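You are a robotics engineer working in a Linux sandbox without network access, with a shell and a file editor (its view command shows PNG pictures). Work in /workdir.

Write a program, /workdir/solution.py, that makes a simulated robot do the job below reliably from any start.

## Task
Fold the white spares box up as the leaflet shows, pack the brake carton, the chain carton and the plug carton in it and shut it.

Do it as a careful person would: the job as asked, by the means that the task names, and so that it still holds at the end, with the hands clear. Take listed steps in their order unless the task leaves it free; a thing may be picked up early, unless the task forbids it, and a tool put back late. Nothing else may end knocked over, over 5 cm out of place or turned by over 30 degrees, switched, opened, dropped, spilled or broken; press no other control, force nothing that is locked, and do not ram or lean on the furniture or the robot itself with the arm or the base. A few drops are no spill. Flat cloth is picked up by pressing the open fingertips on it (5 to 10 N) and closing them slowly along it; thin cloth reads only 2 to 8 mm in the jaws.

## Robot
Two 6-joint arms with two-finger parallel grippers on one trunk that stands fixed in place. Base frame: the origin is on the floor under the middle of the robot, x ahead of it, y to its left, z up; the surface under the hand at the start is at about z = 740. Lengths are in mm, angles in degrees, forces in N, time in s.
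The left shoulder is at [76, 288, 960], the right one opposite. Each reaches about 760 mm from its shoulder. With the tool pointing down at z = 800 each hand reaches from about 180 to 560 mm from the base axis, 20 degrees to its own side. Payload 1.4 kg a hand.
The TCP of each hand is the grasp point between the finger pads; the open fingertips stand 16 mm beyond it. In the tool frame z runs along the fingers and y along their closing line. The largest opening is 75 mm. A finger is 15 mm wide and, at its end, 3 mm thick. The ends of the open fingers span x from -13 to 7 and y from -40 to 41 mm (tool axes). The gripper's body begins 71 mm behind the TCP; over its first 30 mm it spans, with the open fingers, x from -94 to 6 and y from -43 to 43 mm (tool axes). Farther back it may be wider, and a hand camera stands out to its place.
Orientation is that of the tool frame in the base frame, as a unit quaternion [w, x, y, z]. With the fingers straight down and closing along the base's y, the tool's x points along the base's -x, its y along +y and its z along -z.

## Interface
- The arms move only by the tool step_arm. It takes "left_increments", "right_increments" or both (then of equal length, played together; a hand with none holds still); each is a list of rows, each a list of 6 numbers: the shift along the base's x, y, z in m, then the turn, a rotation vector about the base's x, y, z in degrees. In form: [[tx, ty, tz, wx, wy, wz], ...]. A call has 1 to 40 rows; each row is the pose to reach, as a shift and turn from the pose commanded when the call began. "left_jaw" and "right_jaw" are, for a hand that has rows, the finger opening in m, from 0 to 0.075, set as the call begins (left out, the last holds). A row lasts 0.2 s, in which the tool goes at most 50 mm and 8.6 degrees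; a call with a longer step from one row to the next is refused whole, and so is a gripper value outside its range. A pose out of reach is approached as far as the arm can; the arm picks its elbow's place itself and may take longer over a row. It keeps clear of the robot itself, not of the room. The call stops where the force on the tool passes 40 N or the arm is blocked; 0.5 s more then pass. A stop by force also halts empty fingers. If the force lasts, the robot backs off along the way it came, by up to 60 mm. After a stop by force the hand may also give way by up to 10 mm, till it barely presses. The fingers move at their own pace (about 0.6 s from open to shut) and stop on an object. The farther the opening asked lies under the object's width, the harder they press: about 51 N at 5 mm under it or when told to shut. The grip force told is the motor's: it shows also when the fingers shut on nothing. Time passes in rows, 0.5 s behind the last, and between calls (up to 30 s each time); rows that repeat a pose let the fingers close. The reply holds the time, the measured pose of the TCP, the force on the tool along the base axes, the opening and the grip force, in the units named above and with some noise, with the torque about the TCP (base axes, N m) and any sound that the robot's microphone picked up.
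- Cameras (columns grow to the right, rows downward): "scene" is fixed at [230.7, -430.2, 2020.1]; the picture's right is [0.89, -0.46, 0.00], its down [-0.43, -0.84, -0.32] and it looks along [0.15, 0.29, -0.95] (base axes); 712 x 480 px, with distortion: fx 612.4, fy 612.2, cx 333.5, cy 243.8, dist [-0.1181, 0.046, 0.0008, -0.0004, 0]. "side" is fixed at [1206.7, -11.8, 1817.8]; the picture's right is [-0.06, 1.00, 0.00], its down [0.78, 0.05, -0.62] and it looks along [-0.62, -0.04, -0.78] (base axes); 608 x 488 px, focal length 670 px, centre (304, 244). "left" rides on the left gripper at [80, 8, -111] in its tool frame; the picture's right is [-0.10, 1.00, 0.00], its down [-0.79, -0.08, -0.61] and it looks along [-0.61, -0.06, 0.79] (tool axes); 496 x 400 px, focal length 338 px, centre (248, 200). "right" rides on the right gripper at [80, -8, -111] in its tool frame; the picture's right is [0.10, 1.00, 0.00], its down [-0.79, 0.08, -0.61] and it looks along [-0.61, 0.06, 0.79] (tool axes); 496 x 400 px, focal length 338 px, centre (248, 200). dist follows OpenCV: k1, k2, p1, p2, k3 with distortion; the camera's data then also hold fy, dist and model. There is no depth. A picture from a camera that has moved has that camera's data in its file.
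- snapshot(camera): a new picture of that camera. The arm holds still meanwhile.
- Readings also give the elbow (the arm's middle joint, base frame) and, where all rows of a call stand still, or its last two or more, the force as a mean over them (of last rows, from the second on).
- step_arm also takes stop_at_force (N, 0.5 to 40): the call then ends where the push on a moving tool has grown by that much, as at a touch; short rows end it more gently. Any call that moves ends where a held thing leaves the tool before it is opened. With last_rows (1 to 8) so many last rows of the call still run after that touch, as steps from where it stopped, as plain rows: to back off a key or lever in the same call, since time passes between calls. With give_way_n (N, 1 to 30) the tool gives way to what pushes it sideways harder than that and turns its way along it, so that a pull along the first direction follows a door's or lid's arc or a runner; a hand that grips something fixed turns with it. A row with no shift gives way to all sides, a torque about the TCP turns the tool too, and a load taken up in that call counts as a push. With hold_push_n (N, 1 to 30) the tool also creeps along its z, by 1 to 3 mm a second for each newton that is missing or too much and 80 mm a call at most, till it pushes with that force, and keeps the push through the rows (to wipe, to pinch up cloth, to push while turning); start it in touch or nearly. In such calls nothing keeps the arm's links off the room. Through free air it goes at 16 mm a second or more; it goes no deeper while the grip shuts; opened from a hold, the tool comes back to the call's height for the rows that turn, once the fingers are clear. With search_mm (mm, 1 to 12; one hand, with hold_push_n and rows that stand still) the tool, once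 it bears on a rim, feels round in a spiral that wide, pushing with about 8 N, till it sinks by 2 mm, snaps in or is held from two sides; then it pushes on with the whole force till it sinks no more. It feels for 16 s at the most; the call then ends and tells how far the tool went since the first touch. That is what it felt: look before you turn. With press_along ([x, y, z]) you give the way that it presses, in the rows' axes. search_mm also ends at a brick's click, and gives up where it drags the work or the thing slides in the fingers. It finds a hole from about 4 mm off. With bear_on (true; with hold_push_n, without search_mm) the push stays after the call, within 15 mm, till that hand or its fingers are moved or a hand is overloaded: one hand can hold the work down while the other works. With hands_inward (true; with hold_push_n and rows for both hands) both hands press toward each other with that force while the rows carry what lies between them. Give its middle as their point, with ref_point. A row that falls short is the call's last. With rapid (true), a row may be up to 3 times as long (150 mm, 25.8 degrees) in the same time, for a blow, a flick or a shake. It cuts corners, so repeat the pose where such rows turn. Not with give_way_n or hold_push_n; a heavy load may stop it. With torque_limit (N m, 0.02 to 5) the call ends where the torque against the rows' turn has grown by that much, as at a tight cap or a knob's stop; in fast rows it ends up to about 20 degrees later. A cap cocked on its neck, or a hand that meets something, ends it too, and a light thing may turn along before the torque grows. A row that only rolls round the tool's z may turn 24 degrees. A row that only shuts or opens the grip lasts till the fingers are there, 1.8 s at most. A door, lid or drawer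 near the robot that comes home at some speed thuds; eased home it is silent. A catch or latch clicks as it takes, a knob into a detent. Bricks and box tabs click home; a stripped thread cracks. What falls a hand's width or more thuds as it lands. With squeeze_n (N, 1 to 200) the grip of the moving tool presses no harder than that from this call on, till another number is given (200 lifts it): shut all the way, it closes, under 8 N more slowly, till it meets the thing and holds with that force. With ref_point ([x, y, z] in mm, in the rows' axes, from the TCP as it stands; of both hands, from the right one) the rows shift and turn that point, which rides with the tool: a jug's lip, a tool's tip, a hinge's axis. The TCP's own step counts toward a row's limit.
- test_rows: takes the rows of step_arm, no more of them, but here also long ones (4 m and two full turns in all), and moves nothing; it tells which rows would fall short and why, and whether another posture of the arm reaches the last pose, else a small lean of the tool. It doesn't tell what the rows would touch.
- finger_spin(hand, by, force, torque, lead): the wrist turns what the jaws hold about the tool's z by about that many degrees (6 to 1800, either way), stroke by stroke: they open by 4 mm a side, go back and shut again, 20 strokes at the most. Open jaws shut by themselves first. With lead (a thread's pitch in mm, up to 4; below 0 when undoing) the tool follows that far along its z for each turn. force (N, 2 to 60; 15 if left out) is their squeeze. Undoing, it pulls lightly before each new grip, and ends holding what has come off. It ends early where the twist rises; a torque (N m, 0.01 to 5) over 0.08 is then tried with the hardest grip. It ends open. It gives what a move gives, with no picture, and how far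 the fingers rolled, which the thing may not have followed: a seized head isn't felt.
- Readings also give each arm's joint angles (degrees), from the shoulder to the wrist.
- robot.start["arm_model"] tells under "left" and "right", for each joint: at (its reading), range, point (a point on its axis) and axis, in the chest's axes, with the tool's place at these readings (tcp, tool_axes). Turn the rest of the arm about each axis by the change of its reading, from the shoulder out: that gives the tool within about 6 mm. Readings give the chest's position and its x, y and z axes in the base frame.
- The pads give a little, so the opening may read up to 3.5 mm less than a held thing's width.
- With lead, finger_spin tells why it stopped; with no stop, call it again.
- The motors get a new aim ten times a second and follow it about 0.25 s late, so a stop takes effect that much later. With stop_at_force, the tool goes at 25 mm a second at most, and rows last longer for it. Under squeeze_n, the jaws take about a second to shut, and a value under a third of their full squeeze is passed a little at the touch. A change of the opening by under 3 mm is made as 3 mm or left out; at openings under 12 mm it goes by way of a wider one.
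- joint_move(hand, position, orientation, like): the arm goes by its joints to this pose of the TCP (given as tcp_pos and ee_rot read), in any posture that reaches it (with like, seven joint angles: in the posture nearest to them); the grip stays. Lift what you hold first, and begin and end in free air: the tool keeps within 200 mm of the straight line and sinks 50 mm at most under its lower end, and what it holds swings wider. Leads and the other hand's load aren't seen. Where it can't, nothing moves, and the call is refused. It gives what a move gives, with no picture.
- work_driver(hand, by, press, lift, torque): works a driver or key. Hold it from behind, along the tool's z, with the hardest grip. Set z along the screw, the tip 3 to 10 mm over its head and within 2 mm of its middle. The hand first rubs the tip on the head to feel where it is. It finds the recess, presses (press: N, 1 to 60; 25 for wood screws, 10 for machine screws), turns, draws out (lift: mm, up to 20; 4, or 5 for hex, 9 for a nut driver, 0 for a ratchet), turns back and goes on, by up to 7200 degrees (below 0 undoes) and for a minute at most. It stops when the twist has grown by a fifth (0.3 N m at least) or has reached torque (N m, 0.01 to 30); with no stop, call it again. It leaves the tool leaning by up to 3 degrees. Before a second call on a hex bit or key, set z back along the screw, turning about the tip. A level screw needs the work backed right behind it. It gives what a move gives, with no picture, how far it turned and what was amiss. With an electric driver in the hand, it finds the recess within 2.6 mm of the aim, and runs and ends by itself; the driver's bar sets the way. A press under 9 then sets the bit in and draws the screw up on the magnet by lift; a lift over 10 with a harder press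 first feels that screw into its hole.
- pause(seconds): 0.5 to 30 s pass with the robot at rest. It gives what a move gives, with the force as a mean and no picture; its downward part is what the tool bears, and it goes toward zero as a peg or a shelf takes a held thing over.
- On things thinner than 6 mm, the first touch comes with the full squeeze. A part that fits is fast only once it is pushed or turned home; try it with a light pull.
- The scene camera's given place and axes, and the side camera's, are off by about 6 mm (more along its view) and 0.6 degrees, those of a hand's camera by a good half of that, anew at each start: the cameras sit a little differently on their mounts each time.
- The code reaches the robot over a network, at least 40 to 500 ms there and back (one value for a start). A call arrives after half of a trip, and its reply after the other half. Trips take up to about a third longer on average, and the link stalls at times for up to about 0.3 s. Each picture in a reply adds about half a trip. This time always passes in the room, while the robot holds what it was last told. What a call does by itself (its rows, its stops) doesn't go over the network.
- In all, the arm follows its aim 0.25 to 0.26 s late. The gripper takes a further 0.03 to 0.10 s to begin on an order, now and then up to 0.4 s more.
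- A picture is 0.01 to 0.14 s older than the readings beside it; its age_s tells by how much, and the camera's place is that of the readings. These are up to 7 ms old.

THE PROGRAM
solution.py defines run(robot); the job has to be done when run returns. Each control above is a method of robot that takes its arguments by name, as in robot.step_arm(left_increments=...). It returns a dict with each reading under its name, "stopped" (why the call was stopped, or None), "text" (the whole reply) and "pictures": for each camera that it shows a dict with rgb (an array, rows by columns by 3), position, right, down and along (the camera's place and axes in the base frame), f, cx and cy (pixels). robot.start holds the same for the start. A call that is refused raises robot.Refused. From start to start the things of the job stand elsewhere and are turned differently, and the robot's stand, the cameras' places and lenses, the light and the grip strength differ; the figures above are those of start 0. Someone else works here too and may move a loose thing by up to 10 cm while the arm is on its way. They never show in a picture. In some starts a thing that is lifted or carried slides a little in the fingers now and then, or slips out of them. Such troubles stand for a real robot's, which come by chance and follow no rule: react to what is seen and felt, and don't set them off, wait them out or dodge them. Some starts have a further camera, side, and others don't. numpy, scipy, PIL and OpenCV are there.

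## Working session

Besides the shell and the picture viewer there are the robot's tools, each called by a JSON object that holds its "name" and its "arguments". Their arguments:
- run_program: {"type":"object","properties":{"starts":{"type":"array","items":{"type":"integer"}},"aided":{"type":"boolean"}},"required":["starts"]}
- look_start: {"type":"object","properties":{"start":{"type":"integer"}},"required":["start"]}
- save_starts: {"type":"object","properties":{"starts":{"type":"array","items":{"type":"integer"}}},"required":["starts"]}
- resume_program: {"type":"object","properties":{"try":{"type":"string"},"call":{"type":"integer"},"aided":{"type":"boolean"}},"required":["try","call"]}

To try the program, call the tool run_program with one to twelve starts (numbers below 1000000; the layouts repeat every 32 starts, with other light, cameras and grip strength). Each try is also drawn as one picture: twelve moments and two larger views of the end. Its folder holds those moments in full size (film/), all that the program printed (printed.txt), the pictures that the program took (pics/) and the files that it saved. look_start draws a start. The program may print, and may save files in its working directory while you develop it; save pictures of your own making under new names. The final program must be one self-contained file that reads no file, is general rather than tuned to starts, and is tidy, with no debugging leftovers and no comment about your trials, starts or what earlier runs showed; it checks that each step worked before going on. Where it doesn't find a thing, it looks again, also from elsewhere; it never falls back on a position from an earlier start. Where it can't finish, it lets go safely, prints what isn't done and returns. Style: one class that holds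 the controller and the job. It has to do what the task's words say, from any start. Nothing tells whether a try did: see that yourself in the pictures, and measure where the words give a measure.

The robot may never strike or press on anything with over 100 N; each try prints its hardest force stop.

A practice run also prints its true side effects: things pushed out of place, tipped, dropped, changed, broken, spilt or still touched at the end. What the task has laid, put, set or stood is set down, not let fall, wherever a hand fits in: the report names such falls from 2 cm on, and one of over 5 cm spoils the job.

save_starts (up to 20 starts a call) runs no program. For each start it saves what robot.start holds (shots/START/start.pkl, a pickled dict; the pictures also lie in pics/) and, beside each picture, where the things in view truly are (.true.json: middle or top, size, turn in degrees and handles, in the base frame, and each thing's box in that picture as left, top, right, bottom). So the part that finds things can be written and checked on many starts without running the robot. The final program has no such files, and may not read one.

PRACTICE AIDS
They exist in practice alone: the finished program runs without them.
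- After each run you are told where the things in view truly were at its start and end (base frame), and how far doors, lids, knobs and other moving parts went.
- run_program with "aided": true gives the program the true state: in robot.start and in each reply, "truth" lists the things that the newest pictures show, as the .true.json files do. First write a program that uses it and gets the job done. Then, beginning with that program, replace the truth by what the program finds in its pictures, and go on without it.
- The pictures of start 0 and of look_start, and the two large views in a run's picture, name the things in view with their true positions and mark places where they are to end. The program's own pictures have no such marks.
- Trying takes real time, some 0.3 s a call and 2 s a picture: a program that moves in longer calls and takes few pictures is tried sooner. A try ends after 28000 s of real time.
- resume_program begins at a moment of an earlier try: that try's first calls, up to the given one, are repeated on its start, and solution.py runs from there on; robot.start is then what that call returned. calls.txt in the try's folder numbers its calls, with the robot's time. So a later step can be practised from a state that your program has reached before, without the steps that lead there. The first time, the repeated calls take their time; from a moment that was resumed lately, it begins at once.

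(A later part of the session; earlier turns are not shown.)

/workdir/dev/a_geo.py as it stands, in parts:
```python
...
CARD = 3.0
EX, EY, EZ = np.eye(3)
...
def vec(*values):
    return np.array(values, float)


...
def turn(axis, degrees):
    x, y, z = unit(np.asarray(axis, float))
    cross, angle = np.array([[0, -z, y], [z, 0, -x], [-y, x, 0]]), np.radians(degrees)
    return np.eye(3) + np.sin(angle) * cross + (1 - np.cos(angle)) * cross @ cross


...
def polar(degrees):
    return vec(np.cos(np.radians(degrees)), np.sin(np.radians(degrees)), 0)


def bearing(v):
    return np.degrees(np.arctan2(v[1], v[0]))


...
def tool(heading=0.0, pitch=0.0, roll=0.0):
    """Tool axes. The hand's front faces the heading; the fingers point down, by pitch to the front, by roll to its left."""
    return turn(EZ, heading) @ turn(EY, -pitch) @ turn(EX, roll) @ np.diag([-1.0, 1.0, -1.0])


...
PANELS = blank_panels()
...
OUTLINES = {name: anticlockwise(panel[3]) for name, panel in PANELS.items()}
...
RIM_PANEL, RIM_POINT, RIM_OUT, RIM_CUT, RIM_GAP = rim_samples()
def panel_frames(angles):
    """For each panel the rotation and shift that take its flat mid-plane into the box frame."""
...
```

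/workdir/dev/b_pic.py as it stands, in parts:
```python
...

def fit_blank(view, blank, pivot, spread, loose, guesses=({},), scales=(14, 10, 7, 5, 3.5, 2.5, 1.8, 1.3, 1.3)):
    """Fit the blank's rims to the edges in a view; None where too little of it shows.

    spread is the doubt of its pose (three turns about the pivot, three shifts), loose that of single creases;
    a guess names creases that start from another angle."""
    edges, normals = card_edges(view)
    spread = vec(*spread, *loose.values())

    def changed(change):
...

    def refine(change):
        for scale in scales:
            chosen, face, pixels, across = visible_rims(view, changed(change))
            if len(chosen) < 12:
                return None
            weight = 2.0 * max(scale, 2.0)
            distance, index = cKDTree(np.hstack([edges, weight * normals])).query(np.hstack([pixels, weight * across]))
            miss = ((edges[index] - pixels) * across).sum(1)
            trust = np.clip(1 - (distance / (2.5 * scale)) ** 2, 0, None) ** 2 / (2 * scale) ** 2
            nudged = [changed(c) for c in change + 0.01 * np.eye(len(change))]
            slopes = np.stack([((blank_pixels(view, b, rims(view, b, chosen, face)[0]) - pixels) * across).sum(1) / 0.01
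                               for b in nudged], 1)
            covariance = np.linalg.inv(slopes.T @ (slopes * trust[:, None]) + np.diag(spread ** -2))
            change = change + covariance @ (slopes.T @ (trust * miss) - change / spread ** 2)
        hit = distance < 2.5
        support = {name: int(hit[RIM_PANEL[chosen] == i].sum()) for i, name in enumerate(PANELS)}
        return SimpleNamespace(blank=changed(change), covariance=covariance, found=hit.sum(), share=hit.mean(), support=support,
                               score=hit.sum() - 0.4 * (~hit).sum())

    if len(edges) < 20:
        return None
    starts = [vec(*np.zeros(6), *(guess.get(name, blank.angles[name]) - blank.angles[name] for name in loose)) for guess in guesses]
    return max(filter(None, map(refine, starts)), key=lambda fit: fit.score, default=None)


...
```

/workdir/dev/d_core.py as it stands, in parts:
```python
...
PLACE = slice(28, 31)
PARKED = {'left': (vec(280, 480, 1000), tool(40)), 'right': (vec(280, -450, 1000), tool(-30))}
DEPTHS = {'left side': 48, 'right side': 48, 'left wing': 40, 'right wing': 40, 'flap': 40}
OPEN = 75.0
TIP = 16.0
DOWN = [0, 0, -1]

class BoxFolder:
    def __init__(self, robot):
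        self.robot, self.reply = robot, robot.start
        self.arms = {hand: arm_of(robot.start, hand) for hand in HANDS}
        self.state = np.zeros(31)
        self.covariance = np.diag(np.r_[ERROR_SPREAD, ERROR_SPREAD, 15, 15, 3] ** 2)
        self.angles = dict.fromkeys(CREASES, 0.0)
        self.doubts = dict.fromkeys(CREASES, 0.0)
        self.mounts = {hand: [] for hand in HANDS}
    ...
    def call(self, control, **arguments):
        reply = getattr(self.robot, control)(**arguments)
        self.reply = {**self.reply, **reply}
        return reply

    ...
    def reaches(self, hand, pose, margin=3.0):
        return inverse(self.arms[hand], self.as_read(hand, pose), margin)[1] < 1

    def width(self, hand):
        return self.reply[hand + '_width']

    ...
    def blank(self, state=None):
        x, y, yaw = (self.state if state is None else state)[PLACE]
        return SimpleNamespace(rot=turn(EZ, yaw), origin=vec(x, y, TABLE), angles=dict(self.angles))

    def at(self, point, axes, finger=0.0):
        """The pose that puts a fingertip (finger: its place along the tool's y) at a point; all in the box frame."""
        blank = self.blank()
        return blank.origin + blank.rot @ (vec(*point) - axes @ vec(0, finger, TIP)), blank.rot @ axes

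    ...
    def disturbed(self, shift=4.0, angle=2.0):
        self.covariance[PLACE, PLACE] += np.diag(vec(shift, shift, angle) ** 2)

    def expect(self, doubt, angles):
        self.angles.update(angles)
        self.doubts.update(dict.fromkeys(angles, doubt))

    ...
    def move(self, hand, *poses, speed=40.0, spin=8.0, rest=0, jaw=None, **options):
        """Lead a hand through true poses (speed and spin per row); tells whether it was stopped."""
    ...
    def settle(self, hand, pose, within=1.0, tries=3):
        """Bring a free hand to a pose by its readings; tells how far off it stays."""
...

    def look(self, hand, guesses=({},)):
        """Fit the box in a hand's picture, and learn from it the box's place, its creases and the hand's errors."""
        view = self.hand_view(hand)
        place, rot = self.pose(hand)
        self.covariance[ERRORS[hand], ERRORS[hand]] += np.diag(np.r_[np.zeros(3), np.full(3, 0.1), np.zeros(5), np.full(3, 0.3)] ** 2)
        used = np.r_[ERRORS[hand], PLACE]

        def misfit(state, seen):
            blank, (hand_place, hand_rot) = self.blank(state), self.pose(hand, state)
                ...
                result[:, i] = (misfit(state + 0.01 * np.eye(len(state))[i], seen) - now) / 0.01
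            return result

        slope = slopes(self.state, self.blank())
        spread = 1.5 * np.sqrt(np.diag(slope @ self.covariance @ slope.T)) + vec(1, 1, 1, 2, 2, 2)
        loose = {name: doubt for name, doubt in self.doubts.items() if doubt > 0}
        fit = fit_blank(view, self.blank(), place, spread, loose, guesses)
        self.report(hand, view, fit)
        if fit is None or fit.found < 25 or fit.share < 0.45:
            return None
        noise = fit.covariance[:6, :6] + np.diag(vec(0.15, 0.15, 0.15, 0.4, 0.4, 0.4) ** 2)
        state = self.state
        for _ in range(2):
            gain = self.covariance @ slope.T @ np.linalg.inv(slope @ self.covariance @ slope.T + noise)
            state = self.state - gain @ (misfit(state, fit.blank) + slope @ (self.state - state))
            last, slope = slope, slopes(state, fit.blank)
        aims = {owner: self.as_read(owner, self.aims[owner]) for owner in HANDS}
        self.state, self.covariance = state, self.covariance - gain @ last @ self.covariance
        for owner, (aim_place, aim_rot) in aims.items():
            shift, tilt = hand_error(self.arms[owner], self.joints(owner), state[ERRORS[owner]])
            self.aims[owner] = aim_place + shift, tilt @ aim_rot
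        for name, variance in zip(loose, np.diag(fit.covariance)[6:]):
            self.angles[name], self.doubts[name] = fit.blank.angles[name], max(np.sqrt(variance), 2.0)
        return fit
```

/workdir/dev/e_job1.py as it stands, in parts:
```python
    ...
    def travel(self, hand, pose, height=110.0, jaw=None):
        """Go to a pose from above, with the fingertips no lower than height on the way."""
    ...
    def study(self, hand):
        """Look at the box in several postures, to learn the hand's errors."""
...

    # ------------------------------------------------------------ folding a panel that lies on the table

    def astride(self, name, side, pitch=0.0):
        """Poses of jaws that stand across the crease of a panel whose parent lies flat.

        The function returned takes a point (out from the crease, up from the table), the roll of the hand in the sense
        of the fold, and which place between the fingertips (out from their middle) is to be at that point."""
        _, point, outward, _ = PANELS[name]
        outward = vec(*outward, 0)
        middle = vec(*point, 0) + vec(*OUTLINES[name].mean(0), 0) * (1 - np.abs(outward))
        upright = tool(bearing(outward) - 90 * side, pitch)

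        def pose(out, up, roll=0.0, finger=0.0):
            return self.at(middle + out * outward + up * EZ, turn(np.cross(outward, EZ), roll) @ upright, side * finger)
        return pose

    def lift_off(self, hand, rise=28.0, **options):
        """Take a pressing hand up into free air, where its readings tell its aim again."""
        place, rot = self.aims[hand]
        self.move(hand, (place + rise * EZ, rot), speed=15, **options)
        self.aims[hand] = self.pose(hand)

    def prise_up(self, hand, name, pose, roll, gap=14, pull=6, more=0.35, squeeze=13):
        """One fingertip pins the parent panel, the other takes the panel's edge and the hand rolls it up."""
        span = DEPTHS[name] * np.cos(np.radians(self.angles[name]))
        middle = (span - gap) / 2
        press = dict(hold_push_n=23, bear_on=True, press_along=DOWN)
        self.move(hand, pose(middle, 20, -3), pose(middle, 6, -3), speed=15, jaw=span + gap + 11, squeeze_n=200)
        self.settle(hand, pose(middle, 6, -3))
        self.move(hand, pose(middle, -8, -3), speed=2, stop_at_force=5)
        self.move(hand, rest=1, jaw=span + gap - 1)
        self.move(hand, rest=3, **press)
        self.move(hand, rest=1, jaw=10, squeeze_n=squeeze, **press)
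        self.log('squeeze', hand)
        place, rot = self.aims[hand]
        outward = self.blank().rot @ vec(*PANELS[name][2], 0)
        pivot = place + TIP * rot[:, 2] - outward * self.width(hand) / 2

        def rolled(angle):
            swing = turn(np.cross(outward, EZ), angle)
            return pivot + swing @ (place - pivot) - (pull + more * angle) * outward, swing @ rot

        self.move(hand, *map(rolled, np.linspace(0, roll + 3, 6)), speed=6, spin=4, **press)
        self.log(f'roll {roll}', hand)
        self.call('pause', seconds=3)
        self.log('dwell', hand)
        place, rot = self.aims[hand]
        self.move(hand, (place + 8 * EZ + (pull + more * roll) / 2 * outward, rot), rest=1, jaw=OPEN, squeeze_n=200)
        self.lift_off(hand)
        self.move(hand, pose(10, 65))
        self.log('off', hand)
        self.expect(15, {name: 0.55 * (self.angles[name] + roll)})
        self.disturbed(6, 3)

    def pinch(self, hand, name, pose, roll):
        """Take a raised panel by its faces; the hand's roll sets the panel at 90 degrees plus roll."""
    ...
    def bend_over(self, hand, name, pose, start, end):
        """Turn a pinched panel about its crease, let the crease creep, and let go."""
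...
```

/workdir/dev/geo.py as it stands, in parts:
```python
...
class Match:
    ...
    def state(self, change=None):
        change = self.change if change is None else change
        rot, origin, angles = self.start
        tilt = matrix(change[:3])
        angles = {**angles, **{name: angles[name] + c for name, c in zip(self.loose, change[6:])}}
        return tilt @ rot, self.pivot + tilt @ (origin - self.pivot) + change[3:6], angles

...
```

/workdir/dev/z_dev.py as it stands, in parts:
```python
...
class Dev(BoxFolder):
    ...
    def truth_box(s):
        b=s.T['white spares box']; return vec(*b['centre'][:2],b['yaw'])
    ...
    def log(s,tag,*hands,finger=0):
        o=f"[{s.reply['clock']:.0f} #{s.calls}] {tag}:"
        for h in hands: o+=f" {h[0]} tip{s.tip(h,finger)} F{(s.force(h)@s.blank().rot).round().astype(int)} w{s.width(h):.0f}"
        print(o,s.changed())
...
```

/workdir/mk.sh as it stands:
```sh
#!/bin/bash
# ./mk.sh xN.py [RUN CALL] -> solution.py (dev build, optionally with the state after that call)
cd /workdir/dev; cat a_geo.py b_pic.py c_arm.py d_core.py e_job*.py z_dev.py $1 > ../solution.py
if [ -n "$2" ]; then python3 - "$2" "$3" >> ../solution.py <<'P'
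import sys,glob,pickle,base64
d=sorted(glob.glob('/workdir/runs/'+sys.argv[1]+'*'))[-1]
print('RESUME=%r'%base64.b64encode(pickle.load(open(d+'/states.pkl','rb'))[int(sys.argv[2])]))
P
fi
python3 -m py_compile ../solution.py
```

{"name": "run_program", "arguments": {"starts": [21], "aided": true}}

```text
start 21: the program ran to its end; ended at 157 s after 85 calls; force stops 3, the hardest at 49 N; side effects: none; picture: runs/026_start21/film.png
truly, at the start (base frame, mm): white spares box middle [335.0, 311.0, 741.0], turned -23.0 degrees; brake carton middle [268.0, -50.0, 762.0], turned -84.0 degrees; white spares box inside top [336.0, 313.0, 743.0], turned -23.0 degrees; chain carton middle [353.0, -47.0, 761.0], turned -94.0 degrees; plug carton middle [438.0, -44.0, 763.0], turned -85.0 degrees; spares board middle [348.0, -47.0, 746.0], turned -88.0 degrees; white spares box left side middle [224.0, 359.0, 741.0], turned to 0.0 degrees (shut 90.0, open 0.0); white spares box left front ear middle [184.0, 265.0, 741.0], turned to -0.0 degrees (shut 90.0, open 0.0); white spares box front wall middle [296.0, 219.0, 741.0], turned to -0.0 degrees (shut 90.0, open 0.0); white spares box wall top middle [285.0, 194.0, 741.0], turned to -0.0 degrees (shut 90.0, open 0.0); white spares box inner wall middle [274.0, 169.0, 741.0], turned to -0.0 degrees (shut 90.0, open 0.0); white spares box left back ear middle [264.0, 451.0, 741.0], turned to 0.0 degrees (shut 90.0, open 0.0); white spares box back wall middle [375.0, 404.0, 741.0], turned to -0.0 degrees (shut 90.0, open 0.0); white spares box right front ear middle [406.0, 170.0, 741.0], turned to -0.0 degrees (shut 90.0, open 0.0); white spares box right side middle [446.0, 264.0, 741.0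], turned to 0.0 degrees (shut 90.0, open 0.0); white spares box right back ear middle [485.0, 356.0, 741.0], turned to 0.0 degrees (shut 90.0, open 0.0)
truly, at the end (base frame, mm): white spares box middle [348.0, 312.0, 742.0], turned -26.0 degrees; brake carton middle [268.0, -50.0, 762.0], turned -84.0 degrees; white spares box inside top [349.0, 314.0, 743.0], turned -26.0 degrees; chain carton middle [353.0, -47.0, 761.0], turned -94.0 degrees; plug carton middle [438.0, -44.0, 763.0], turned -85.0 degrees; white spares box lid flap middle [476.0, 569.0, 747.0], turned to 15.2 degrees (shut 90.0, open 0.0); white spares box lid middle [436.0, 488.0, 742.0], turned to 0.0 degrees (shut 90.0, open 0.0); white spares box right lid wing middle [535.0, 441.0, 744.0], turned to 7.7 degrees (shut 90.0, open 0.0); white spares box left lid wing middle [338.0, 540.0, 742.0], turned to 1.1 degrees (shut 90.0, open 0.0); white spares box back wall middle [393.0, 402.0, 742.0], turned to -0.0 degrees (shut 90.0, open 0.0); white spares box right back ear middle [499.0, 349.0, 752.0], turned to 0.6 degrees (shut 90.0, open 0.0); white spares box left back ear middle [285.0, 455.0, 746.0], turned to -0.4 degrees (shut 90.0, open 0.0); white spares box right side middle [454.0, 259.0, 751.0], turned to 24.1 degrees (shut 90.0, open 0.0); white spares box left side middle [240.0, 366.0, 746.0], turned to 10.8 degrees (shut 90.0, open 0.0); white spares box front wall middle [303.0, 222.0, 742.0], turned to 0.3 degrees (shut 90.0, open 0.0); white spares box right front ear middle [408.0, 168.0, 751.0], turned to 0.2 degrees (shut 90.0, open 0.0)
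truly, parts that move: white spares box left side turns from 90 (shut) to 0 (open) degrees: 0 at the start, 0 to 10.8 on the way, 10.8 at the end; white spares box left front ear turns from 90 (shut) to 0 (open) degrees: -0 at the start, -0.1 to 0.1 on the way, 0.1 at the end; white spares box front wall turns from 90 (shut) to 0 (open) degrees: -0 at the start, -0 to 0.7 on the way, 0.3 at the end; white spares box wall top turns from 90 (shut) to 0 (open) degrees: -0 at the start, -0 to -0 on the way, -0 at the end; white spares box inner wall turns from 90 (shut) to 0 (open) degrees: -0 at the start, -0 to -0 on the way, 0 at the end; white spares box left back ear turns from 90 (shut) to 0 (open) degrees: 0 at the start, -0.4 to 3.5 on the way, -0.4 at the end; white spares box back wall turns from 90 (shut) to 0 (open) degrees: -0 at the start, -0.2 to 3.3 on the way, -0 at the end; white spares box right front ear turns from 90 (shut) to 0 (open) degrees: -0 at the start, -0 to 0.3 on the way, 0.2 at the end
right side (45.0, 1, 0) {'pull': 10, 'more': 0.4, 'squeeze': 10}
   #24 look l 91/0.93 moved[0.4 0.5 0.1] 
   #29 stopped in row 3 (left hand): touch
[57 #32] squeeze: l tip[112.9  -1.7  -1.6] F[-1 -4 23] w44  box(343, 307, -22, 0)
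[61 #33] roll 45.0: l tip[99.9 -1.  17.5] F[ 0 -2 15] w43 rs=56 box(345, 308, -23, 0)
[64 #34] dwell: l tip[108.6   1.8  16.7] F[-4 -4 20] w43 rs=59 box(359, 314, -27, 0)
[68 #37] off: l tip[83.7 -4.7 41.7] F[-5 -1  2] w75 rs=27 box(334, 329, -31, 0)
   #38 look l FAILED
left wing (45.0, 1, 0) {'pull': 8, 'squeeze': 16}
   #40 look l FAILED
   #41 stopped in row 4 (left hand): the force on the tool passed its limit at 49 N (the readings are from after the stop); the
   #44 stopped in row 5 (left hand): touch
[88 #47] squeeze: l tip[-108.   172.1   -0.2] F[-6  1 23] w45 lbe=4 bw=3 rbe=1 box(336, 328, -32, 3)
   #48 stopped in row 17 (left hand): the force on the tool passed its limit at 42 N (the readings are from after the stop); th
[93 #48] roll 45.0: l tip[-88.5 178.2   8.7] F[2 2 5] w10 lbe=-0 bw=-0 rs=24 lw=1 box(333, 332, -33, 0)
[96 #49] dwell: l tip[-89.9 177.5   8.3] F[2 2 2] w8 lid=1 box(332, 332, -33, 0)
[100 #52] off: l tip[-101.7  170.6   65.6] F[ 2  5 -1] w75  box(352, 321, -29, 0)
   #53 look l 47/0.62 moved[-2.3 12.9 -8.1] lw=18±5(1)
right wing (45.0, -1, 0) {'pull': 8, 'gap': 20}
   #55 look l 77/1.00 moved[ 2.4  3.2 -0.2] lw=18±5(1)
   #60 stopped in row 4 (left hand): touch
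[117 #63] squeeze: l tip[102.8 174.   -1.6] F[ 1  2 18] w58 
[121 #64] roll 45.0: l tip[ 80.6 176.1   6.3] F[-1 -3 12] w13 rw=8 box(355, 321, -30, 0)
[125 #65] dwell: l tip[ 83.2 175.2   3.2] F[-8  0 21] w10  box(356, 320, -30, 0)
[129 #68] off: l tip[ 86.1 174.   43.6] F[-5 -4  0] w75 lid=0 box(349, 316, -26, 0)
   #69 look l 78/1.00 moved[-3.3 -2.6  2.7] lw=18±5(1) rw=8±3(8)
flap (45.0, 1, 0) {'pull': 8, 'gap': 8}
   #71 look l 56/1.00 moved[ 0.5 -0.1  0.1] lw=18±5(1)
   #76 stopped in row 2 (left hand): touch
[147 #79] squeeze: l tip[  1.5 284.7  -0.4] F[-1 -3 17] w45  box(349, 317, -26, 0)
   #80 stopped in row 15 (left hand): the force on the tool passed its limit at 40 N (the readings are from after the stop); th
[150 #80] roll 45.0: l tip[  3.1 281.9  16.8] F[-1  0  2] w36 flap=15 box(349, 314, -27, 0)
[154 #81] dwell: l tip[  3.7 281.7  16.2] F[-2 -1  1] w36  box(348, 314, -27, 0)
[157 #84] off: l tip[  0.9 278.3  67. ] F[-6 -9  0] w75  box(348, 312, -26, 0)
   #85 look l 60/0.90 moved[-2.3 -4.   0. ] lw=18±5(1) flap=16±4(15)
```

```bash
cd /workdir && head -n 14 runs/026_start21/printed.txt | cut -c1-170; cat > looks.py <<'E'
import sys,glob,cv2,numpy as np
d=sorted(glob.glob('/workdir/runs/'+(sys.argv[1] if sys.argv[1]!='last' else '')+'*'))[-1]; sc=float(sys.argv[3]) if len(sys.argv)>3 else .6
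ims=[]
for n in sys.argv[2].split(','):
    f=glob.glob(f'{d}/look{int(n):03d}.png') or glob.glob(f'{d}/pics/*{int(n):03d}*.png')
    im=cv2.resize(cv2.resize(cv2.imread(f[0]),(496,400)),None,fx=sc,fy=sc,interpolation=cv2.INTER_AREA);cv2.putText(im,n,(3,16),0,0.55,(0,255,255),2);ims.append(im)
c=min(len(ims),4)
while len(ims)%c: ims.append(0*ims[0])
cv2.imwrite('/tmp/a.png',np.vstack([np.hstack(ims[i:i+c]) for i in range(0,len(ims),c)]))
E
python3 looks.py last 24,38,55,71
```

```text
left side (45.0, 1, 0) {}
   #11 look l 101/0.97 moved[-0.1  0.1 -0. ] 
   #13 stopped in row 4 (left hand): touch
[26 #16] squeeze: l tip[-115.8   -1.5    0.2] F[-4  5 23] w58  box(336, 311, -23, 0)
[30 #17] roll 45.0: l tip[-96.9  -1.7  13.3] F[ 0  1 12] w24 ls=10 box(335, 311, -23, 0)
[34 #18] dwell: l tip[-100.4   -4.1    6.5] F[ 4  3 16] w10  box(328, 311, -23, 0)
[38 #21] off: l tip[-89.4   6.   45.4] F[1 2 0] w75  box(352, 305, -20, 0)
   #22 look l 83/0.99 moved[16.1 -6.9  2.4] ls=11±2(10)
right side (45.0, 1, 0) {'pull': 10, 'more': 0.4, 'squeeze': 10}
   #24 look l 91/0.93 moved[0.4 0.5 0.1] 
   #29 stopped in row 3 (left hand): touch
[57 #32] squeeze: l tip[112.9  -1.7  -1.6] F[-1 -4 23] w44  box(343, 307, -22, 0)
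[61 #33] roll 45.0: l tip[99.9 -1.  17.5] F[ 0 -2 15] w43 rs=56 box(345, 308, -23, 0)
[64 #34] dwell: l tip[108.6   1.8  16.7] F[-4 -4 20] w43 rs=59 box(359, 314, -27, 0)
```

View /tmp/a.png

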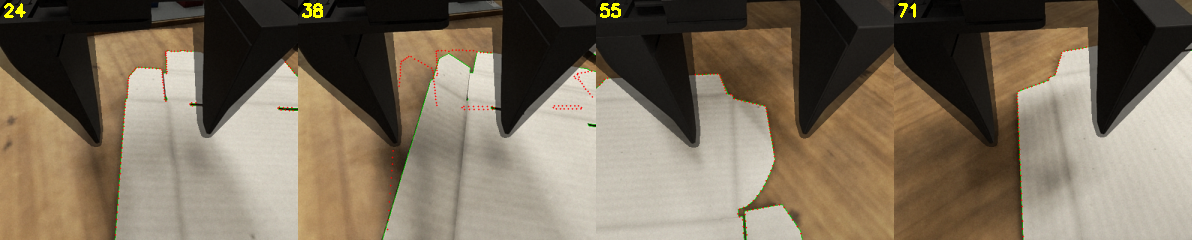

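```bash
cd /workdir
python3 - <<'E'
s=open('/workdir/dev/e_job1.py').read()
s=s.replace("gap=14, pull=6, more=0.35, squeeze=13","gap=2, pull=3, more=0.2, squeeze=12")
s=s.replace("middle = vec(*point, 0) + vec(*OUTLINES[name].mean(0), 0) * (1 - np.abs(outward))","middle = vec(*point, 0) + (208 * EY if 'wing' in name else 0)")
s=s.replace("""        self.move(hand, pose(middle, 20, -3), pose(middle, 6, -3), speed=15, jaw=span + gap + 11, squeeze_n=200)
        self.settle(hand, pose(middle, 6, -3))
        self.move(hand, pose(middle, -8, -3), speed=2, stop_at_force=5)
""","""        level = -np.degrees((CARD + 0.3) / (span + gap + 3))
        self.move(hand, pose(middle, 20, level), pose(middle, 6, level), speed=15, jaw=span + gap + 11, squeeze_n=200)
        self.settle(hand, pose(middle, 6, level))
        self.move(hand, pose(middle, -8, level), speed=2, stop_at_force=5)
""")
s=s.replace("""        self.call('pause', seconds=3)
        self.log('dwell', hand)
        place, rot = self.aims[hand]
        self.move(hand, (place + 8 * EZ + (pull + more * roll) / 2 * outward, rot), rest=1, jaw=OPEN, squeeze_n=200)
        self.lift_off(hand)
        self.move(hand, pose(10, 65))
""","""        self.call('pause', seconds=3.5)
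        self.log('dwell', hand)
        self.lift_off(hand, 40, jaw=self.width(hand) + 12, squeeze_n=200)
        self.move(hand, pose(0, 85), jaw=OPEN)
""").replace("spin=4, **press","spin=3, **press")
open('/workdir/dev/e_job1.py','w').write(s)
s=open('/workdir/dev/b_pic.py').read()
s=s.replace("guesses=({},), scales=(14, 10, 7, 5, 3.5, 2.5, 1.8, 1.3, 1.3)):","guesses=({},)):")
s=s.replace("    def refine(change):\n        for scale in scales:","    def refine(change, widest):\n        for scale in [scale for scale in (40, 28, 20, 14, 10, 7, 5, 3.5, 2.5, 1.8, 1.3, 1.3) if scale <= widest]:")
s=s.replace("""    starts = [vec(*np.zeros(6), *(guess.get(name, blank.angles[name]) - blank.angles[name] for name in loose)) for guess in guesses]
    return max(filter(None, map(refine, starts)), key=lambda fit: fit.score, default=None)
""","""    best = None
    for widest in (10, 20, 40):
        for guess in guesses:
            fit = refine(vec(*np.zeros(6), *(guess.get(name, blank.angles[name]) - blank.angles[name] for name in loose)), widest)
            if fit and (best is None or fit.score > best.score):
                best = fit
        if best and best.share > 0.8:
            break
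    return best
""")
open('/workdir/dev/b_pic.py','w').write(s)
s=open('/workdir/dev/d_core.py').read()
s=s.replace("fit.share < 0.45","fit.share < 0.6")
s=s.replace("""            self.angles[name], self.doubts[name] = fit.blank.angles[name], max(np.sqrt(variance), 2.0)
""","""            if fit.support[name] >= 4:
                self.angles[name], self.doubts[name] = fit.blank.angles[name], max(np.sqrt(variance), 3.0)
""")
open('/workdir/dev/d_core.py','w').write(s)
E
cat > dev/x1.py <<'E'
def job(s):
    L='left'
    for name,kw in (('left side',{}),('right side',dict(squeeze=10)),('left wing',dict()),('right wing',dict(gap=4,squeeze=10)),('flap',dict(gap=1,squeeze=15))):
        best=max(((min([r for r in range(-5,40,5) if not s.reaches(L,s.astride(name,side,pitch)(15,15,r))]+[40])-5-abs(pitch)*.2,side,pitch) for side in (1,-1) for pitch in (0,-15,15)))
        roll=best[0]+abs(best[2])*.2; print(name,best,kw)
        if roll<15: continue
        pose=s.astride(name,*best[1:])
        s.travel(L,pose(0,75),height=90,jaw=OPEN); s.verbose=False; s.look(L); s.verbose=True
        s.prise_up(L,name,pose,roll,**kw); s.look(L,({},{name:5},{name:40}))
        if s.angles[name]>17 and name in('left side','left wing'):
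            s.pinch(L,name,pose,-30); s.bend_over(L,name,pose,-30,42); s.move(L,pose(0,85),jaw=OPEN); s.look(L,({},{name:50})); s.log('rest',L)
E
./mk.sh x1.py 026 9
```

```text
(no output)
```

{"name": "resume_program", "arguments": {"try": "026_start21", "call": 9, "aided": true}}

```text
start 21: the program ran to its end; ended at 150 s after 69 calls; force stops 0; side effects: none; picture: runs/027_start21/film.png
truly, at the start (base frame, mm): white spares box middle [335.0, 311.0, 741.0], turned -23.0 degrees; brake carton middle [268.0, -50.0, 762.0], turned -84.0 degrees; white spares box inside top [336.0, 313.0, 743.0], turned -23.0 degrees; chain carton middle [353.0, -47.0, 761.0], turned -94.0 degrees; plug carton middle [438.0, -44.0, 763.0], turned -85.0 degrees; spares board middle [348.0, -47.0, 746.0], turned -88.0 degrees; white spares box left side middle [224.0, 359.0, 741.0], turned to 0.0 degrees (shut 90.0, open 0.0); white spares box left front ear middle [184.0, 265.0, 741.0], turned to -0.0 degrees (shut 90.0, open 0.0); white spares box front wall middle [296.0, 219.0, 741.0], turned to -0.0 degrees (shut 90.0, open 0.0); white spares box wall top middle [285.0, 194.0, 741.0], turned to -0.0 degrees (shut 90.0, open 0.0); white spares box inner wall middle [274.0, 169.0, 741.0], turned to -0.0 degrees (shut 90.0, open 0.0); white spares box left back ear middle [264.0, 451.0, 741.0], turned to 0.0 degrees (shut 90.0, open 0.0); white spares box back wall middle [375.0, 404.0, 741.0], turned to -0.0 degrees (shut 90.0, open 0.0); white spares box right front ear middle [406.0, 170.0, 741.0], turned to -0.0 degrees (shut 90.0, open 0.0); white spares box right side middle [446.0, 264.0, 741.0], turned to 0.0 degrees (shut 90.0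, open 0.0); white spares box right back ear middle [485.0, 356.0, 741.0], turned to 0.0 degrees (shut 90.0, open 0.0)
truly, at the end (base frame, mm): white spares box middle [360.0, 315.0, 742.0], turned -26.0 degrees; brake carton middle [268.0, -50.0, 762.0], turned -84.0 degrees; white spares box inside top [360.0, 317.0, 743.0], turned -26.0 degrees; chain carton middle [353.0, -47.0, 761.0], turned -94.0 degrees; plug carton middle [438.0, -44.0, 763.0], turned -85.0 degrees; white spares box lid flap middle [486.0, 573.0, 742.0], turned to 0.2 degrees (shut 90.0, open 0.0); white spares box lid middle [446.0, 491.0, 741.0], turned to 0.0 degrees (shut 90.0, open 0.0); white spares box left lid wing middle [349.0, 543.0, 742.0], turned to 0.3 degrees (shut 90.0, open 0.0); white spares box right lid wing middle [547.0, 445.0, 742.0], turned to 0.3 degrees (shut 90.0, open 0.0); white spares box back wall middle [404.0, 405.0, 742.0], turned to -0.0 degrees (shut 90.0, open 0.0); white spares box left back ear middle [297.0, 458.0, 748.0], turned to 0.1 degrees (shut 90.0, open 0.0); white spares box right back ear middle [511.0, 352.0, 749.0], turned to 0.0 degrees (shut 90.0, open 0.0); white spares box left side middle [252.0, 368.0, 748.0], turned to 15.8 degrees (shut 90.0, open 0.0); white spares box right side middle [467.0, 262.0, 749.0], turned to 18.4 degrees (shut 90.0, open 0.0); white spares box front wall middle [315.0, 225.0, 742.0], turned to -0.0 degrees (shut 90.0, open 0.0); white spares box left front ear middle [207.0, 276.0, 748.0], turned to -0.0 degrees (shut 90.0, open 0.0)
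truly, parts that move: white spares box left side turns from 90 (shut) to 0 (open) degrees: 0 at the start, 0 to 41.1 on the way, 15.8 at the end; white spares box left front ear turns from 90 (shut) to 0 (open) degrees: -0 at the start, -0 to -0 on the way, -0 at the end; white spares box front wall turns from 90 (shut) to 0 (open) degrees: -0 at the start, -0 to 0.2 on the way, -0 at the end; white spares box wall top turns from 90 (shut) to 0 (open) degrees: -0 at the start, -0 to -0 on the way, -0 at the end; white spares box inner wall turns from 90 (shut) to 0 (open) degrees: -0 at the start, -0 to -0 on the way, -0 at the end; white spares box left back ear turns from 90 (shut) to 0 (open) degrees: 0 at the start, 0 to 0.1 on the way, 0.1 at the end; white spares box back wall turns from 90 (shut) to 0 (open) degrees: -0 at the start, -0.1 to 0.1 on the way, -0 at the end; white spares box right front ear turns from 90 (shut) to 0 (open) degrees: -0 at the start, -0 to -0 on the way, 0 at the end
left side (35.0, 1, 0) {}
   #12 left hand SHORT: row 4 (row 4: the arm would meet the robot's body; short by 11.0 mm and 1.0 degrees)
   #14 stopped in row 4 (left hand): touch
   #16 left hand SHORT: row 1 (row 1: the arm would meet the robot's body; short by 0.0 mm and 0.0 degrees)
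[26 #17] squeeze: l tip[-122.6   -1.7    1.1] F[-2  1 19] w43  box(336, 311, -23, 0)
[30 #18] roll 35.0: l tip[-116.7   -3.5   16.7] F[ 3  5 19] w43 ls=41 box(335, 311, -23, 0)
[34 #19] dwell: l tip[-117.6   -3.7   16.4] F[ 5  3 22] w43  box(335, 310, -24, 0)
[36 #21] off: l tip[-97.   -0.8  85.5] F[ 3  2 -1] w75 ls=15 box(336, 309, -23, 0)
   #22 look l 123/0.97 moved[ 0.7 -1.2 -0.2] ls=15±3(15)
right side (35.0, 1, 0) {'squeeze': 10}
   #27 stopped in row 4 (left hand): touch
[54 #30] squeeze: l tip[121.3   1.3  -1.2] F[ 0 -3 23] w44  box(335, 310, -23, 0)
[58 #31] roll 35.0: l tip[120.2   5.1  16. ] F[-4 -3 16] w43 rs=41 box(344, 313, -24, 0)
[62 #32] dwell: l tip[134.3   9.8  15.3] F[-6 -3 21] w43 rs=45 box(364, 317, -27, 0)
[65 #34] off: l tip[96.6 -1.7 85.4] F[-5 -1  0] w75 rs=18 box(344, 325, -30, 0)
   #35 look l 114/0.85 moved[ 8.3 14.9 -7. ] 
left wing (35.0, 1, 0) {}
   #42 stopped in row 5 (left hand): touch
[84 #45] squeeze: l tip[-114.   206.6   -0.7] F[-3  0 24] w34 
[89 #46] roll 35.0: l tip[-106.3  207.6    4.6] F[ 5  3 17] w10  box(343, 326, -30, 0)
[93 #47] dwell: l tip[-107.2  207.     3.4] F[ 5  1 23] w10 
[96 #49] off: l tip[-91.6 206.9  84.7] F[ 2  6 -1] w75  box(343, 325, -30, 0)
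   #50 look l 62/1.00 moved[-0.4  0.4  0.3] lw=3±5(0)
right wing (32.0, -1, 15) {'gap': 4, 'squeeze': 10}
   #56 stopped in row 3 (left hand): touch
[111 #59] squeeze: l tip[112.2 210.1  -0.8] F[-2 -4 19] w32 
[115 #60] roll 35.0: l tip[108.3 211.    4.9] F[-6 -2 17] w10  box(349, 326, -31, 0)
[119 #61] dwell: l tip[116.1 214.2   3.4] F[-9 -5 23] w10  box(357, 327, -31, 0)
[122 #63] off: l tip[ 90.8 209.8  86.3] F[ 0 -1 -1] w75  box(348, 326, -28, 0)
   #64 look l 63/1.00 moved[3.1 1.5 1.4] rw=1±4(0)
flap (35.0, -1, 0) {'gap': 1, 'squeeze': 15}
   #70 stopped in row 4 (left hand): touch
[139 #73] squeeze: l tip[  1.9 288.6  -1.7] F[-3  2 20] w34  box(348, 327, -28, 0)
[143 #74] roll 35.0: l tip[ 11.1 293.7   4.5] F[-2 -3 16] w10  box(366, 338, -28, 0)
[147 #75] dwell: l tip[ 16.4 304.6   2.3] F[-3 -5 19] w10  box(378, 346, -28, 0)
[149 #77] off: l tip[ -1.9 262.5  82.3] F[-3 -7  0] w75  box(360, 315, -26, 0)
   #78 look l 81/1.00 moved[ 10.5 -10.8   2. ] flap=-0±4(0)
```

```bash
cd /workdir
python3 - <<'E'
s=open('/workdir/dev/e_job1.py').read()
a=s.index("    # ------------------------------------------------------------ folding a panel")
s=s[:a]+'''    def lift_off(self, hand, rise=30.0, **options):
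        """Take a pressing hand up into free air, where its readings tell its aim again."""
        place, rot = self.aims[hand]
        self.move(hand, (place + rise * EZ, rot), speed=15, **options)
        self.aims[hand] = self.pose(hand)

    def check(self, hand, guesses=({},)):
        """Look at the box from where the hand is and, if that fails, from higher up."""
        if self.look(hand, guesses):
            return
        raise Unfinished('the box is lost from sight')

    # ------------------------------------------------------------ the side walls

    def astride(self, name, side, pitch=0.0):
        """Poses of jaws that stand across the crease of a side wall.

        The function returned takes a point (out from the crease, up from the table), the roll of the hand in the sense
        of the fold, and which place between the fingertips (out from their middle) is to be at that point."""
        _, point, outward, _ = PANELS[name]
        outward = vec(*outward, 0)
        upright = tool(bearing(outward) - 90 * side, pitch)

        def pose(out, up, roll=0.0, finger=0.0):
            return self.at(vec(*point, 0) + out * outward + up * EZ, turn(np.cross(outward, EZ), roll) @ upright, side * finger)
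        return pose

    def best_astride(self, hand, name, level, furthest):
        """The way to stand across a crease that rolls furthest from a level roll, and how far that is."""
        choices = []
        for side in (1, -1):
            for pitch in (0, 12, -12, 24, -24):
                pose, reached = self.astride(name, side, pitch), None
                for roll in np.linspace(level, furthest, 6):
                    if not self.reaches(hand, pose(18, 12, roll)):
                        break
                    reached = roll
                if reached is not None:
                    choices.append((abs(reached - level) - 0.2 * abs(pitch), reached, pose))
        if not choices:
            raise Unfinished(f'the {name} is out of reach')
        return max(choices, key=lambda choice: choice[0])[1:]

    def prise_up(self, hand, name):
        """One fingertip pins the floor at the crease, the other takes the wall's edge, and the hand rolls the wall up."""
        roll, pose = self.best_astride(hand, name, -3, 36)
        self.travel(hand, pose(10, 70), height=70, jaw=OPEN)
        self.check(hand)
        span = WALL * np.cos(np.radians(self.angles[name]))
        press = dict(hold_push_n=23, bear_on=True, press_along=DOWN)
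        self.move(hand, pose(span / 2, 25, -2.7), pose(span / 2, 6, -2.7), speed=20, jaw=span + 12, squeeze_n=200)
        self.settle(hand, pose(span / 2, 6, -2.7))
        self.move(hand, pose(span / 2, -8, -2.7), speed=2, stop_at_force=5)
        self.move(hand, rest=1, jaw=span)
        self.move(hand, rest=2, **press)
        self.move(hand, rest=1, jaw=10, squeeze_n=13, **press)
        self.log('squeeze', hand)
        place, rot = self.aims[hand]
        outward = self.blank().rot @ vec(*PANELS[name][2], 0)
        pivot = place + TIP * rot[:, 2] - outward * (self.width(hand) / 2 + 3)

        def rolled(angle):
            swing = turn(np.cross(outward, EZ), angle)
            return pivot + swing @ (place - pivot) - (3 + 0.2 * angle) * outward, swing @ rot

        self.move(hand, *map(rolled, np.linspace(0, roll + 3, 6)), speed=6, spin=3, **press)
        self.call('pause', seconds=1.5)
        self.log(f'roll {roll:.0f}', hand)
        self.lift_off(hand, 40, jaw=self.width(hand) + 12, squeeze_n=200)
        self.move(hand, pose(0, 90), jaw=OPEN)
        before = self.angles[name]
        self.expect(10, {name: before + 12})
        self.disturbed(10, 4)
        self.check(hand, ({}, {name: before}))

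    def pinch(self, hand, name, pose, roll):
        """Take a raised side wall by its faces; the hand's roll sets the wall at 90 degrees plus roll."""
        edge = WALL * polar(self.angles[name])[:2] + (0, CARD / 2)
        hold = self.wall_grip(roll)
        outer = hold + 20 * polar(roll)[:2]
        beside = max(edge[0] + 7, outer[0])
        self.move(hand, pose(beside, edge[1] + 22, roll, 20), pose(beside, outer[1], roll, 20), speed=20, jaw=40, squeeze_n=200)
        self.settle(hand, pose(beside, outer[1], roll, 20), within=2)
        self.move(hand, pose(*hold, roll), speed=8)
        self.move(hand, rest=1, jaw=0, squeeze_n=40)
        self.log('pinched', hand)
        self.disturbed(3, 2)
        return 0.2 < self.width(hand) < 7

    @staticmethod
    def wall_grip(roll):
        """Where the fingertips hold a side wall (out from its crease, up from the table)."""
        return 22 * polar(90 + roll)[:2] + (0, CARD / 2 - 1)

    def swing_wall(self, hand, pose, start, end):
        self.move(hand, *(pose(*self.wall_grip(roll), roll) for roll in np.linspace(start, end, 6)), spin=6)

    def release_wall(self, hand, name, pose, roll, angle):
        self.move(hand, rest=1, jaw=44, squeeze_n=200)
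        self.move(hand, pose(*self.wall_grip(roll) + 40 * polar(90 + roll)[:2], roll), pose(0, 100), jaw=44)
        self.move(hand, rest=1, jaw=OPEN)
        self.expect(12, {name: angle})
        self.disturbed(6, 3)
        self.check(hand, ({}, {name: angle - 25}))

    def bend_wall(self, hand, name):
        """Pinch a raised side wall and bend it far over, so that it stays upright."""
        start = float(np.clip(self.angles[name] - 60, -32, -8))
        start, pose = self.best_astride(hand, name, 35, start)
        end = max(roll for roll in (35, 39, 43, 47) if roll == 35 or self.reaches(hand, pose(*self.wall_grip(roll), roll)))
        self.travel(hand, pose(20, 75, start), height=75)
        held = self.pinch(hand, name, pose, start)
        if held:
            self.swing_wall(hand, pose, start, end)
            self.settle(hand, pose(*self.wall_grip(end), end), within=3, tries=1)
            self.call('pause', seconds=4)
            self.log(f'over {start:.0f} {end}', hand)
            self.swing_wall(hand, pose, end, -10)
        self.release_wall(hand, name, pose, -10 if held else start, 75 if held else self.angles[name])

    # ------------------------------------------------------------ moving the box

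    def footprint(self):
        """Points round the box as it is folded now, seen from above (box frame)."""
        frames = panel_frames(self.angles)
        points = np.vstack([RIM_POINT[RIM_PANEL == i][::2] @ rot.T + shift for i, (rot, shift) in enumerate(frames.values())])
        return points * vec(1, 1, 0)

    def clearance(self, points, place, far):
        """How far the box at a place (x, y, yaw) keeps from the board and from the borders of the free table."""
        points = vec(*place[:2], 0) + points @ turn(EZ, place[2]).T
        on_board = np.abs((points - self.board.centre) @ turn(EZ, self.board.yaw))[:, :2] - BOARD / 2
        return min(on_board.max(1).min(), far - points[:, 0].max(), points[:, 0].min() - 125, 640 - points[:, 1].max())

    def free_place(self, x, y, yaw):
        """The place nearest to the given one, further to the left, that is clear of the board."""
        points = self.footprint()
        return next((vec(x, y + extra, yaw) for extra in range(0, 160, 5) if self.clearance(points, (x, y + extra, yaw), 2000) > 18),
                    vec(x, y + 160, yaw))

    def way_to(self, goal):
        """Places that lead the box to a goal over the free table."""
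        points, start = self.footprint(), self.state[PLACE].copy()
        far = max(FAR + 20, (start[0] + (points @ turn(EZ, start[2]).T)[:, 0]).max() + 15)
        first = self.clearance(points, start, far)

        def through(*stops):
            stops = [start, *stops, goal]
            return np.vstack([np.linspace(a, b, 2 + int(np.abs((b - a) * (0.04, 0.04, 0.15)).max()))[1:] for a, b in zip(stops, stops[1:])])

        def cost(way):
            tight = min(self.clearance(points, place, far) for place in way)
            return 50 * max(0.0, min(first, 15) - tight) + np.linalg.norm(np.diff(np.vstack([start, way])[:, :2], axis=0), axis=1).sum()

        ways = [through()]
        for x in (310, 350, 390, 430):
            for y in (170, 230, 290):
                ways += [through(vec(x, y, start[2])), through(vec(x, y, start[2]), vec(x, y, goal[2]))]
        return min(ways, key=cost)

    def carry(self, hand, goal):
        """Take the box by a raised side wall and slide it to a goal (x, y, yaw), with new grips as the wrist needs them."""
        for _ in range(4):
            if np.abs((self.state[PLACE] - goal) / (15, 15, 6)).max() < 1:
                return
            way, start, choices = self.way_to(goal), self.state[PLACE].copy(), []
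            for name in SIDES:
                roll = float(np.clip(self.angles[name] - 62, -32, -8))
                for side, pitch in ((side, pitch) for side in (1, -1) for pitch in (0, 20, -20) if self.angles[name] > 18):
                    pose = self.astride(name, side, pitch)
                    if not self.reaches(hand, pose(*self.wall_grip(roll), roll)):
                        continue
                    poses = []
                    for self.state[PLACE] in way:
                        poses.append(pose(*self.wall_grip(-8), -8))
                        if not self.reaches(hand, poses[-1]) or poses[-1][0][0] < NEAR:
                            poses.pop()
                            break
                    self.state[PLACE] = start
                    choices.append((len(poses) - abs(pitch) / 30, name, pose, roll, poses))
            _, name, pose, roll, poses = max(choices, key=lambda choice: choice[0], default=(0, 0, 0, 0, []))
            if not poses:
                raise Unfinished('the box cannot be moved to where both hands reach it')
            self.travel(hand, pose(20, 80, roll), height=self.clear_height())
            if self.pinch(hand, name, pose, roll):
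                self.swing_wall(hand, pose, roll, -8)
                self.move(hand, *poses, speed=20, spin=5)
                self.state[PLACE], roll = way[len(poses) - 1], -8
                self.log(f'carried {len(poses)}/{len(way)} {self.state[PLACE]}', hand)
            self.release_wall(hand, name, pose, roll, max(self.angles[name], 40))

    def clear_height(self):
        """A height at which the fingertips pass over the box."""
        frames = panel_frames(self.angles)
        return 30 + max((np.c_[OUTLINES[name], np.zeros(len(OUTLINES[name]))] @ rot[2] + shift[2]).max() for name, (rot, shift) in frames.items())

    def raise_side(self, name):
        for _ in range(6):
            if self.angles[name] > 21:
                return
            self.prise_up('left', name)
        raise Unfinished(f'the {name} does not come up')

    def fold_sides(self):
        self.raise_side('left side')
        self.carry('left', self.free_place(360, 215, -62))
        for name in SIDES:
            self.raise_side(name)
            for _ in range(3):
                if self.angles[name] < 68:
                    self.bend_wall('left', name)

'''
open('/workdir/dev/e_job1.py','w').write(s)
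s=open('/workdir/dev/d_core.py').read()
s=s.replace("DEPTHS = {'left side': 48, 'right side': 48, 'left wing': 40, 'right wing': 40, 'flap': 40}\n","SIDES = ('left side', 'right side')\nWALL = 48.0\nBOARD = vec(160, 280)\nNEAR, FAR = 235.0, 672.0\n")
s=s.replace("class BoxFolder:","class Unfinished(Exception):\n    pass\n\n\nclass BoxFolder:")
open('/workdir/dev/d_core.py','w').write(s)
E
cat > dev/x1.py <<'E'
def job(s):
    L='left'
    s.move('right',PARKED['right'])
    s.state[PLACE]=s.truth_box(); s.verbose=False
    b=s.T['spares board']; s.board=SimpleNamespace(centre=vec(*b['centre']),yaw=b['yaw'])
    s.study(L); s.verbose=True
    s.fold_sides(); s.log('done')
E
./mk.sh x1.py
```

```text
(no output)
```

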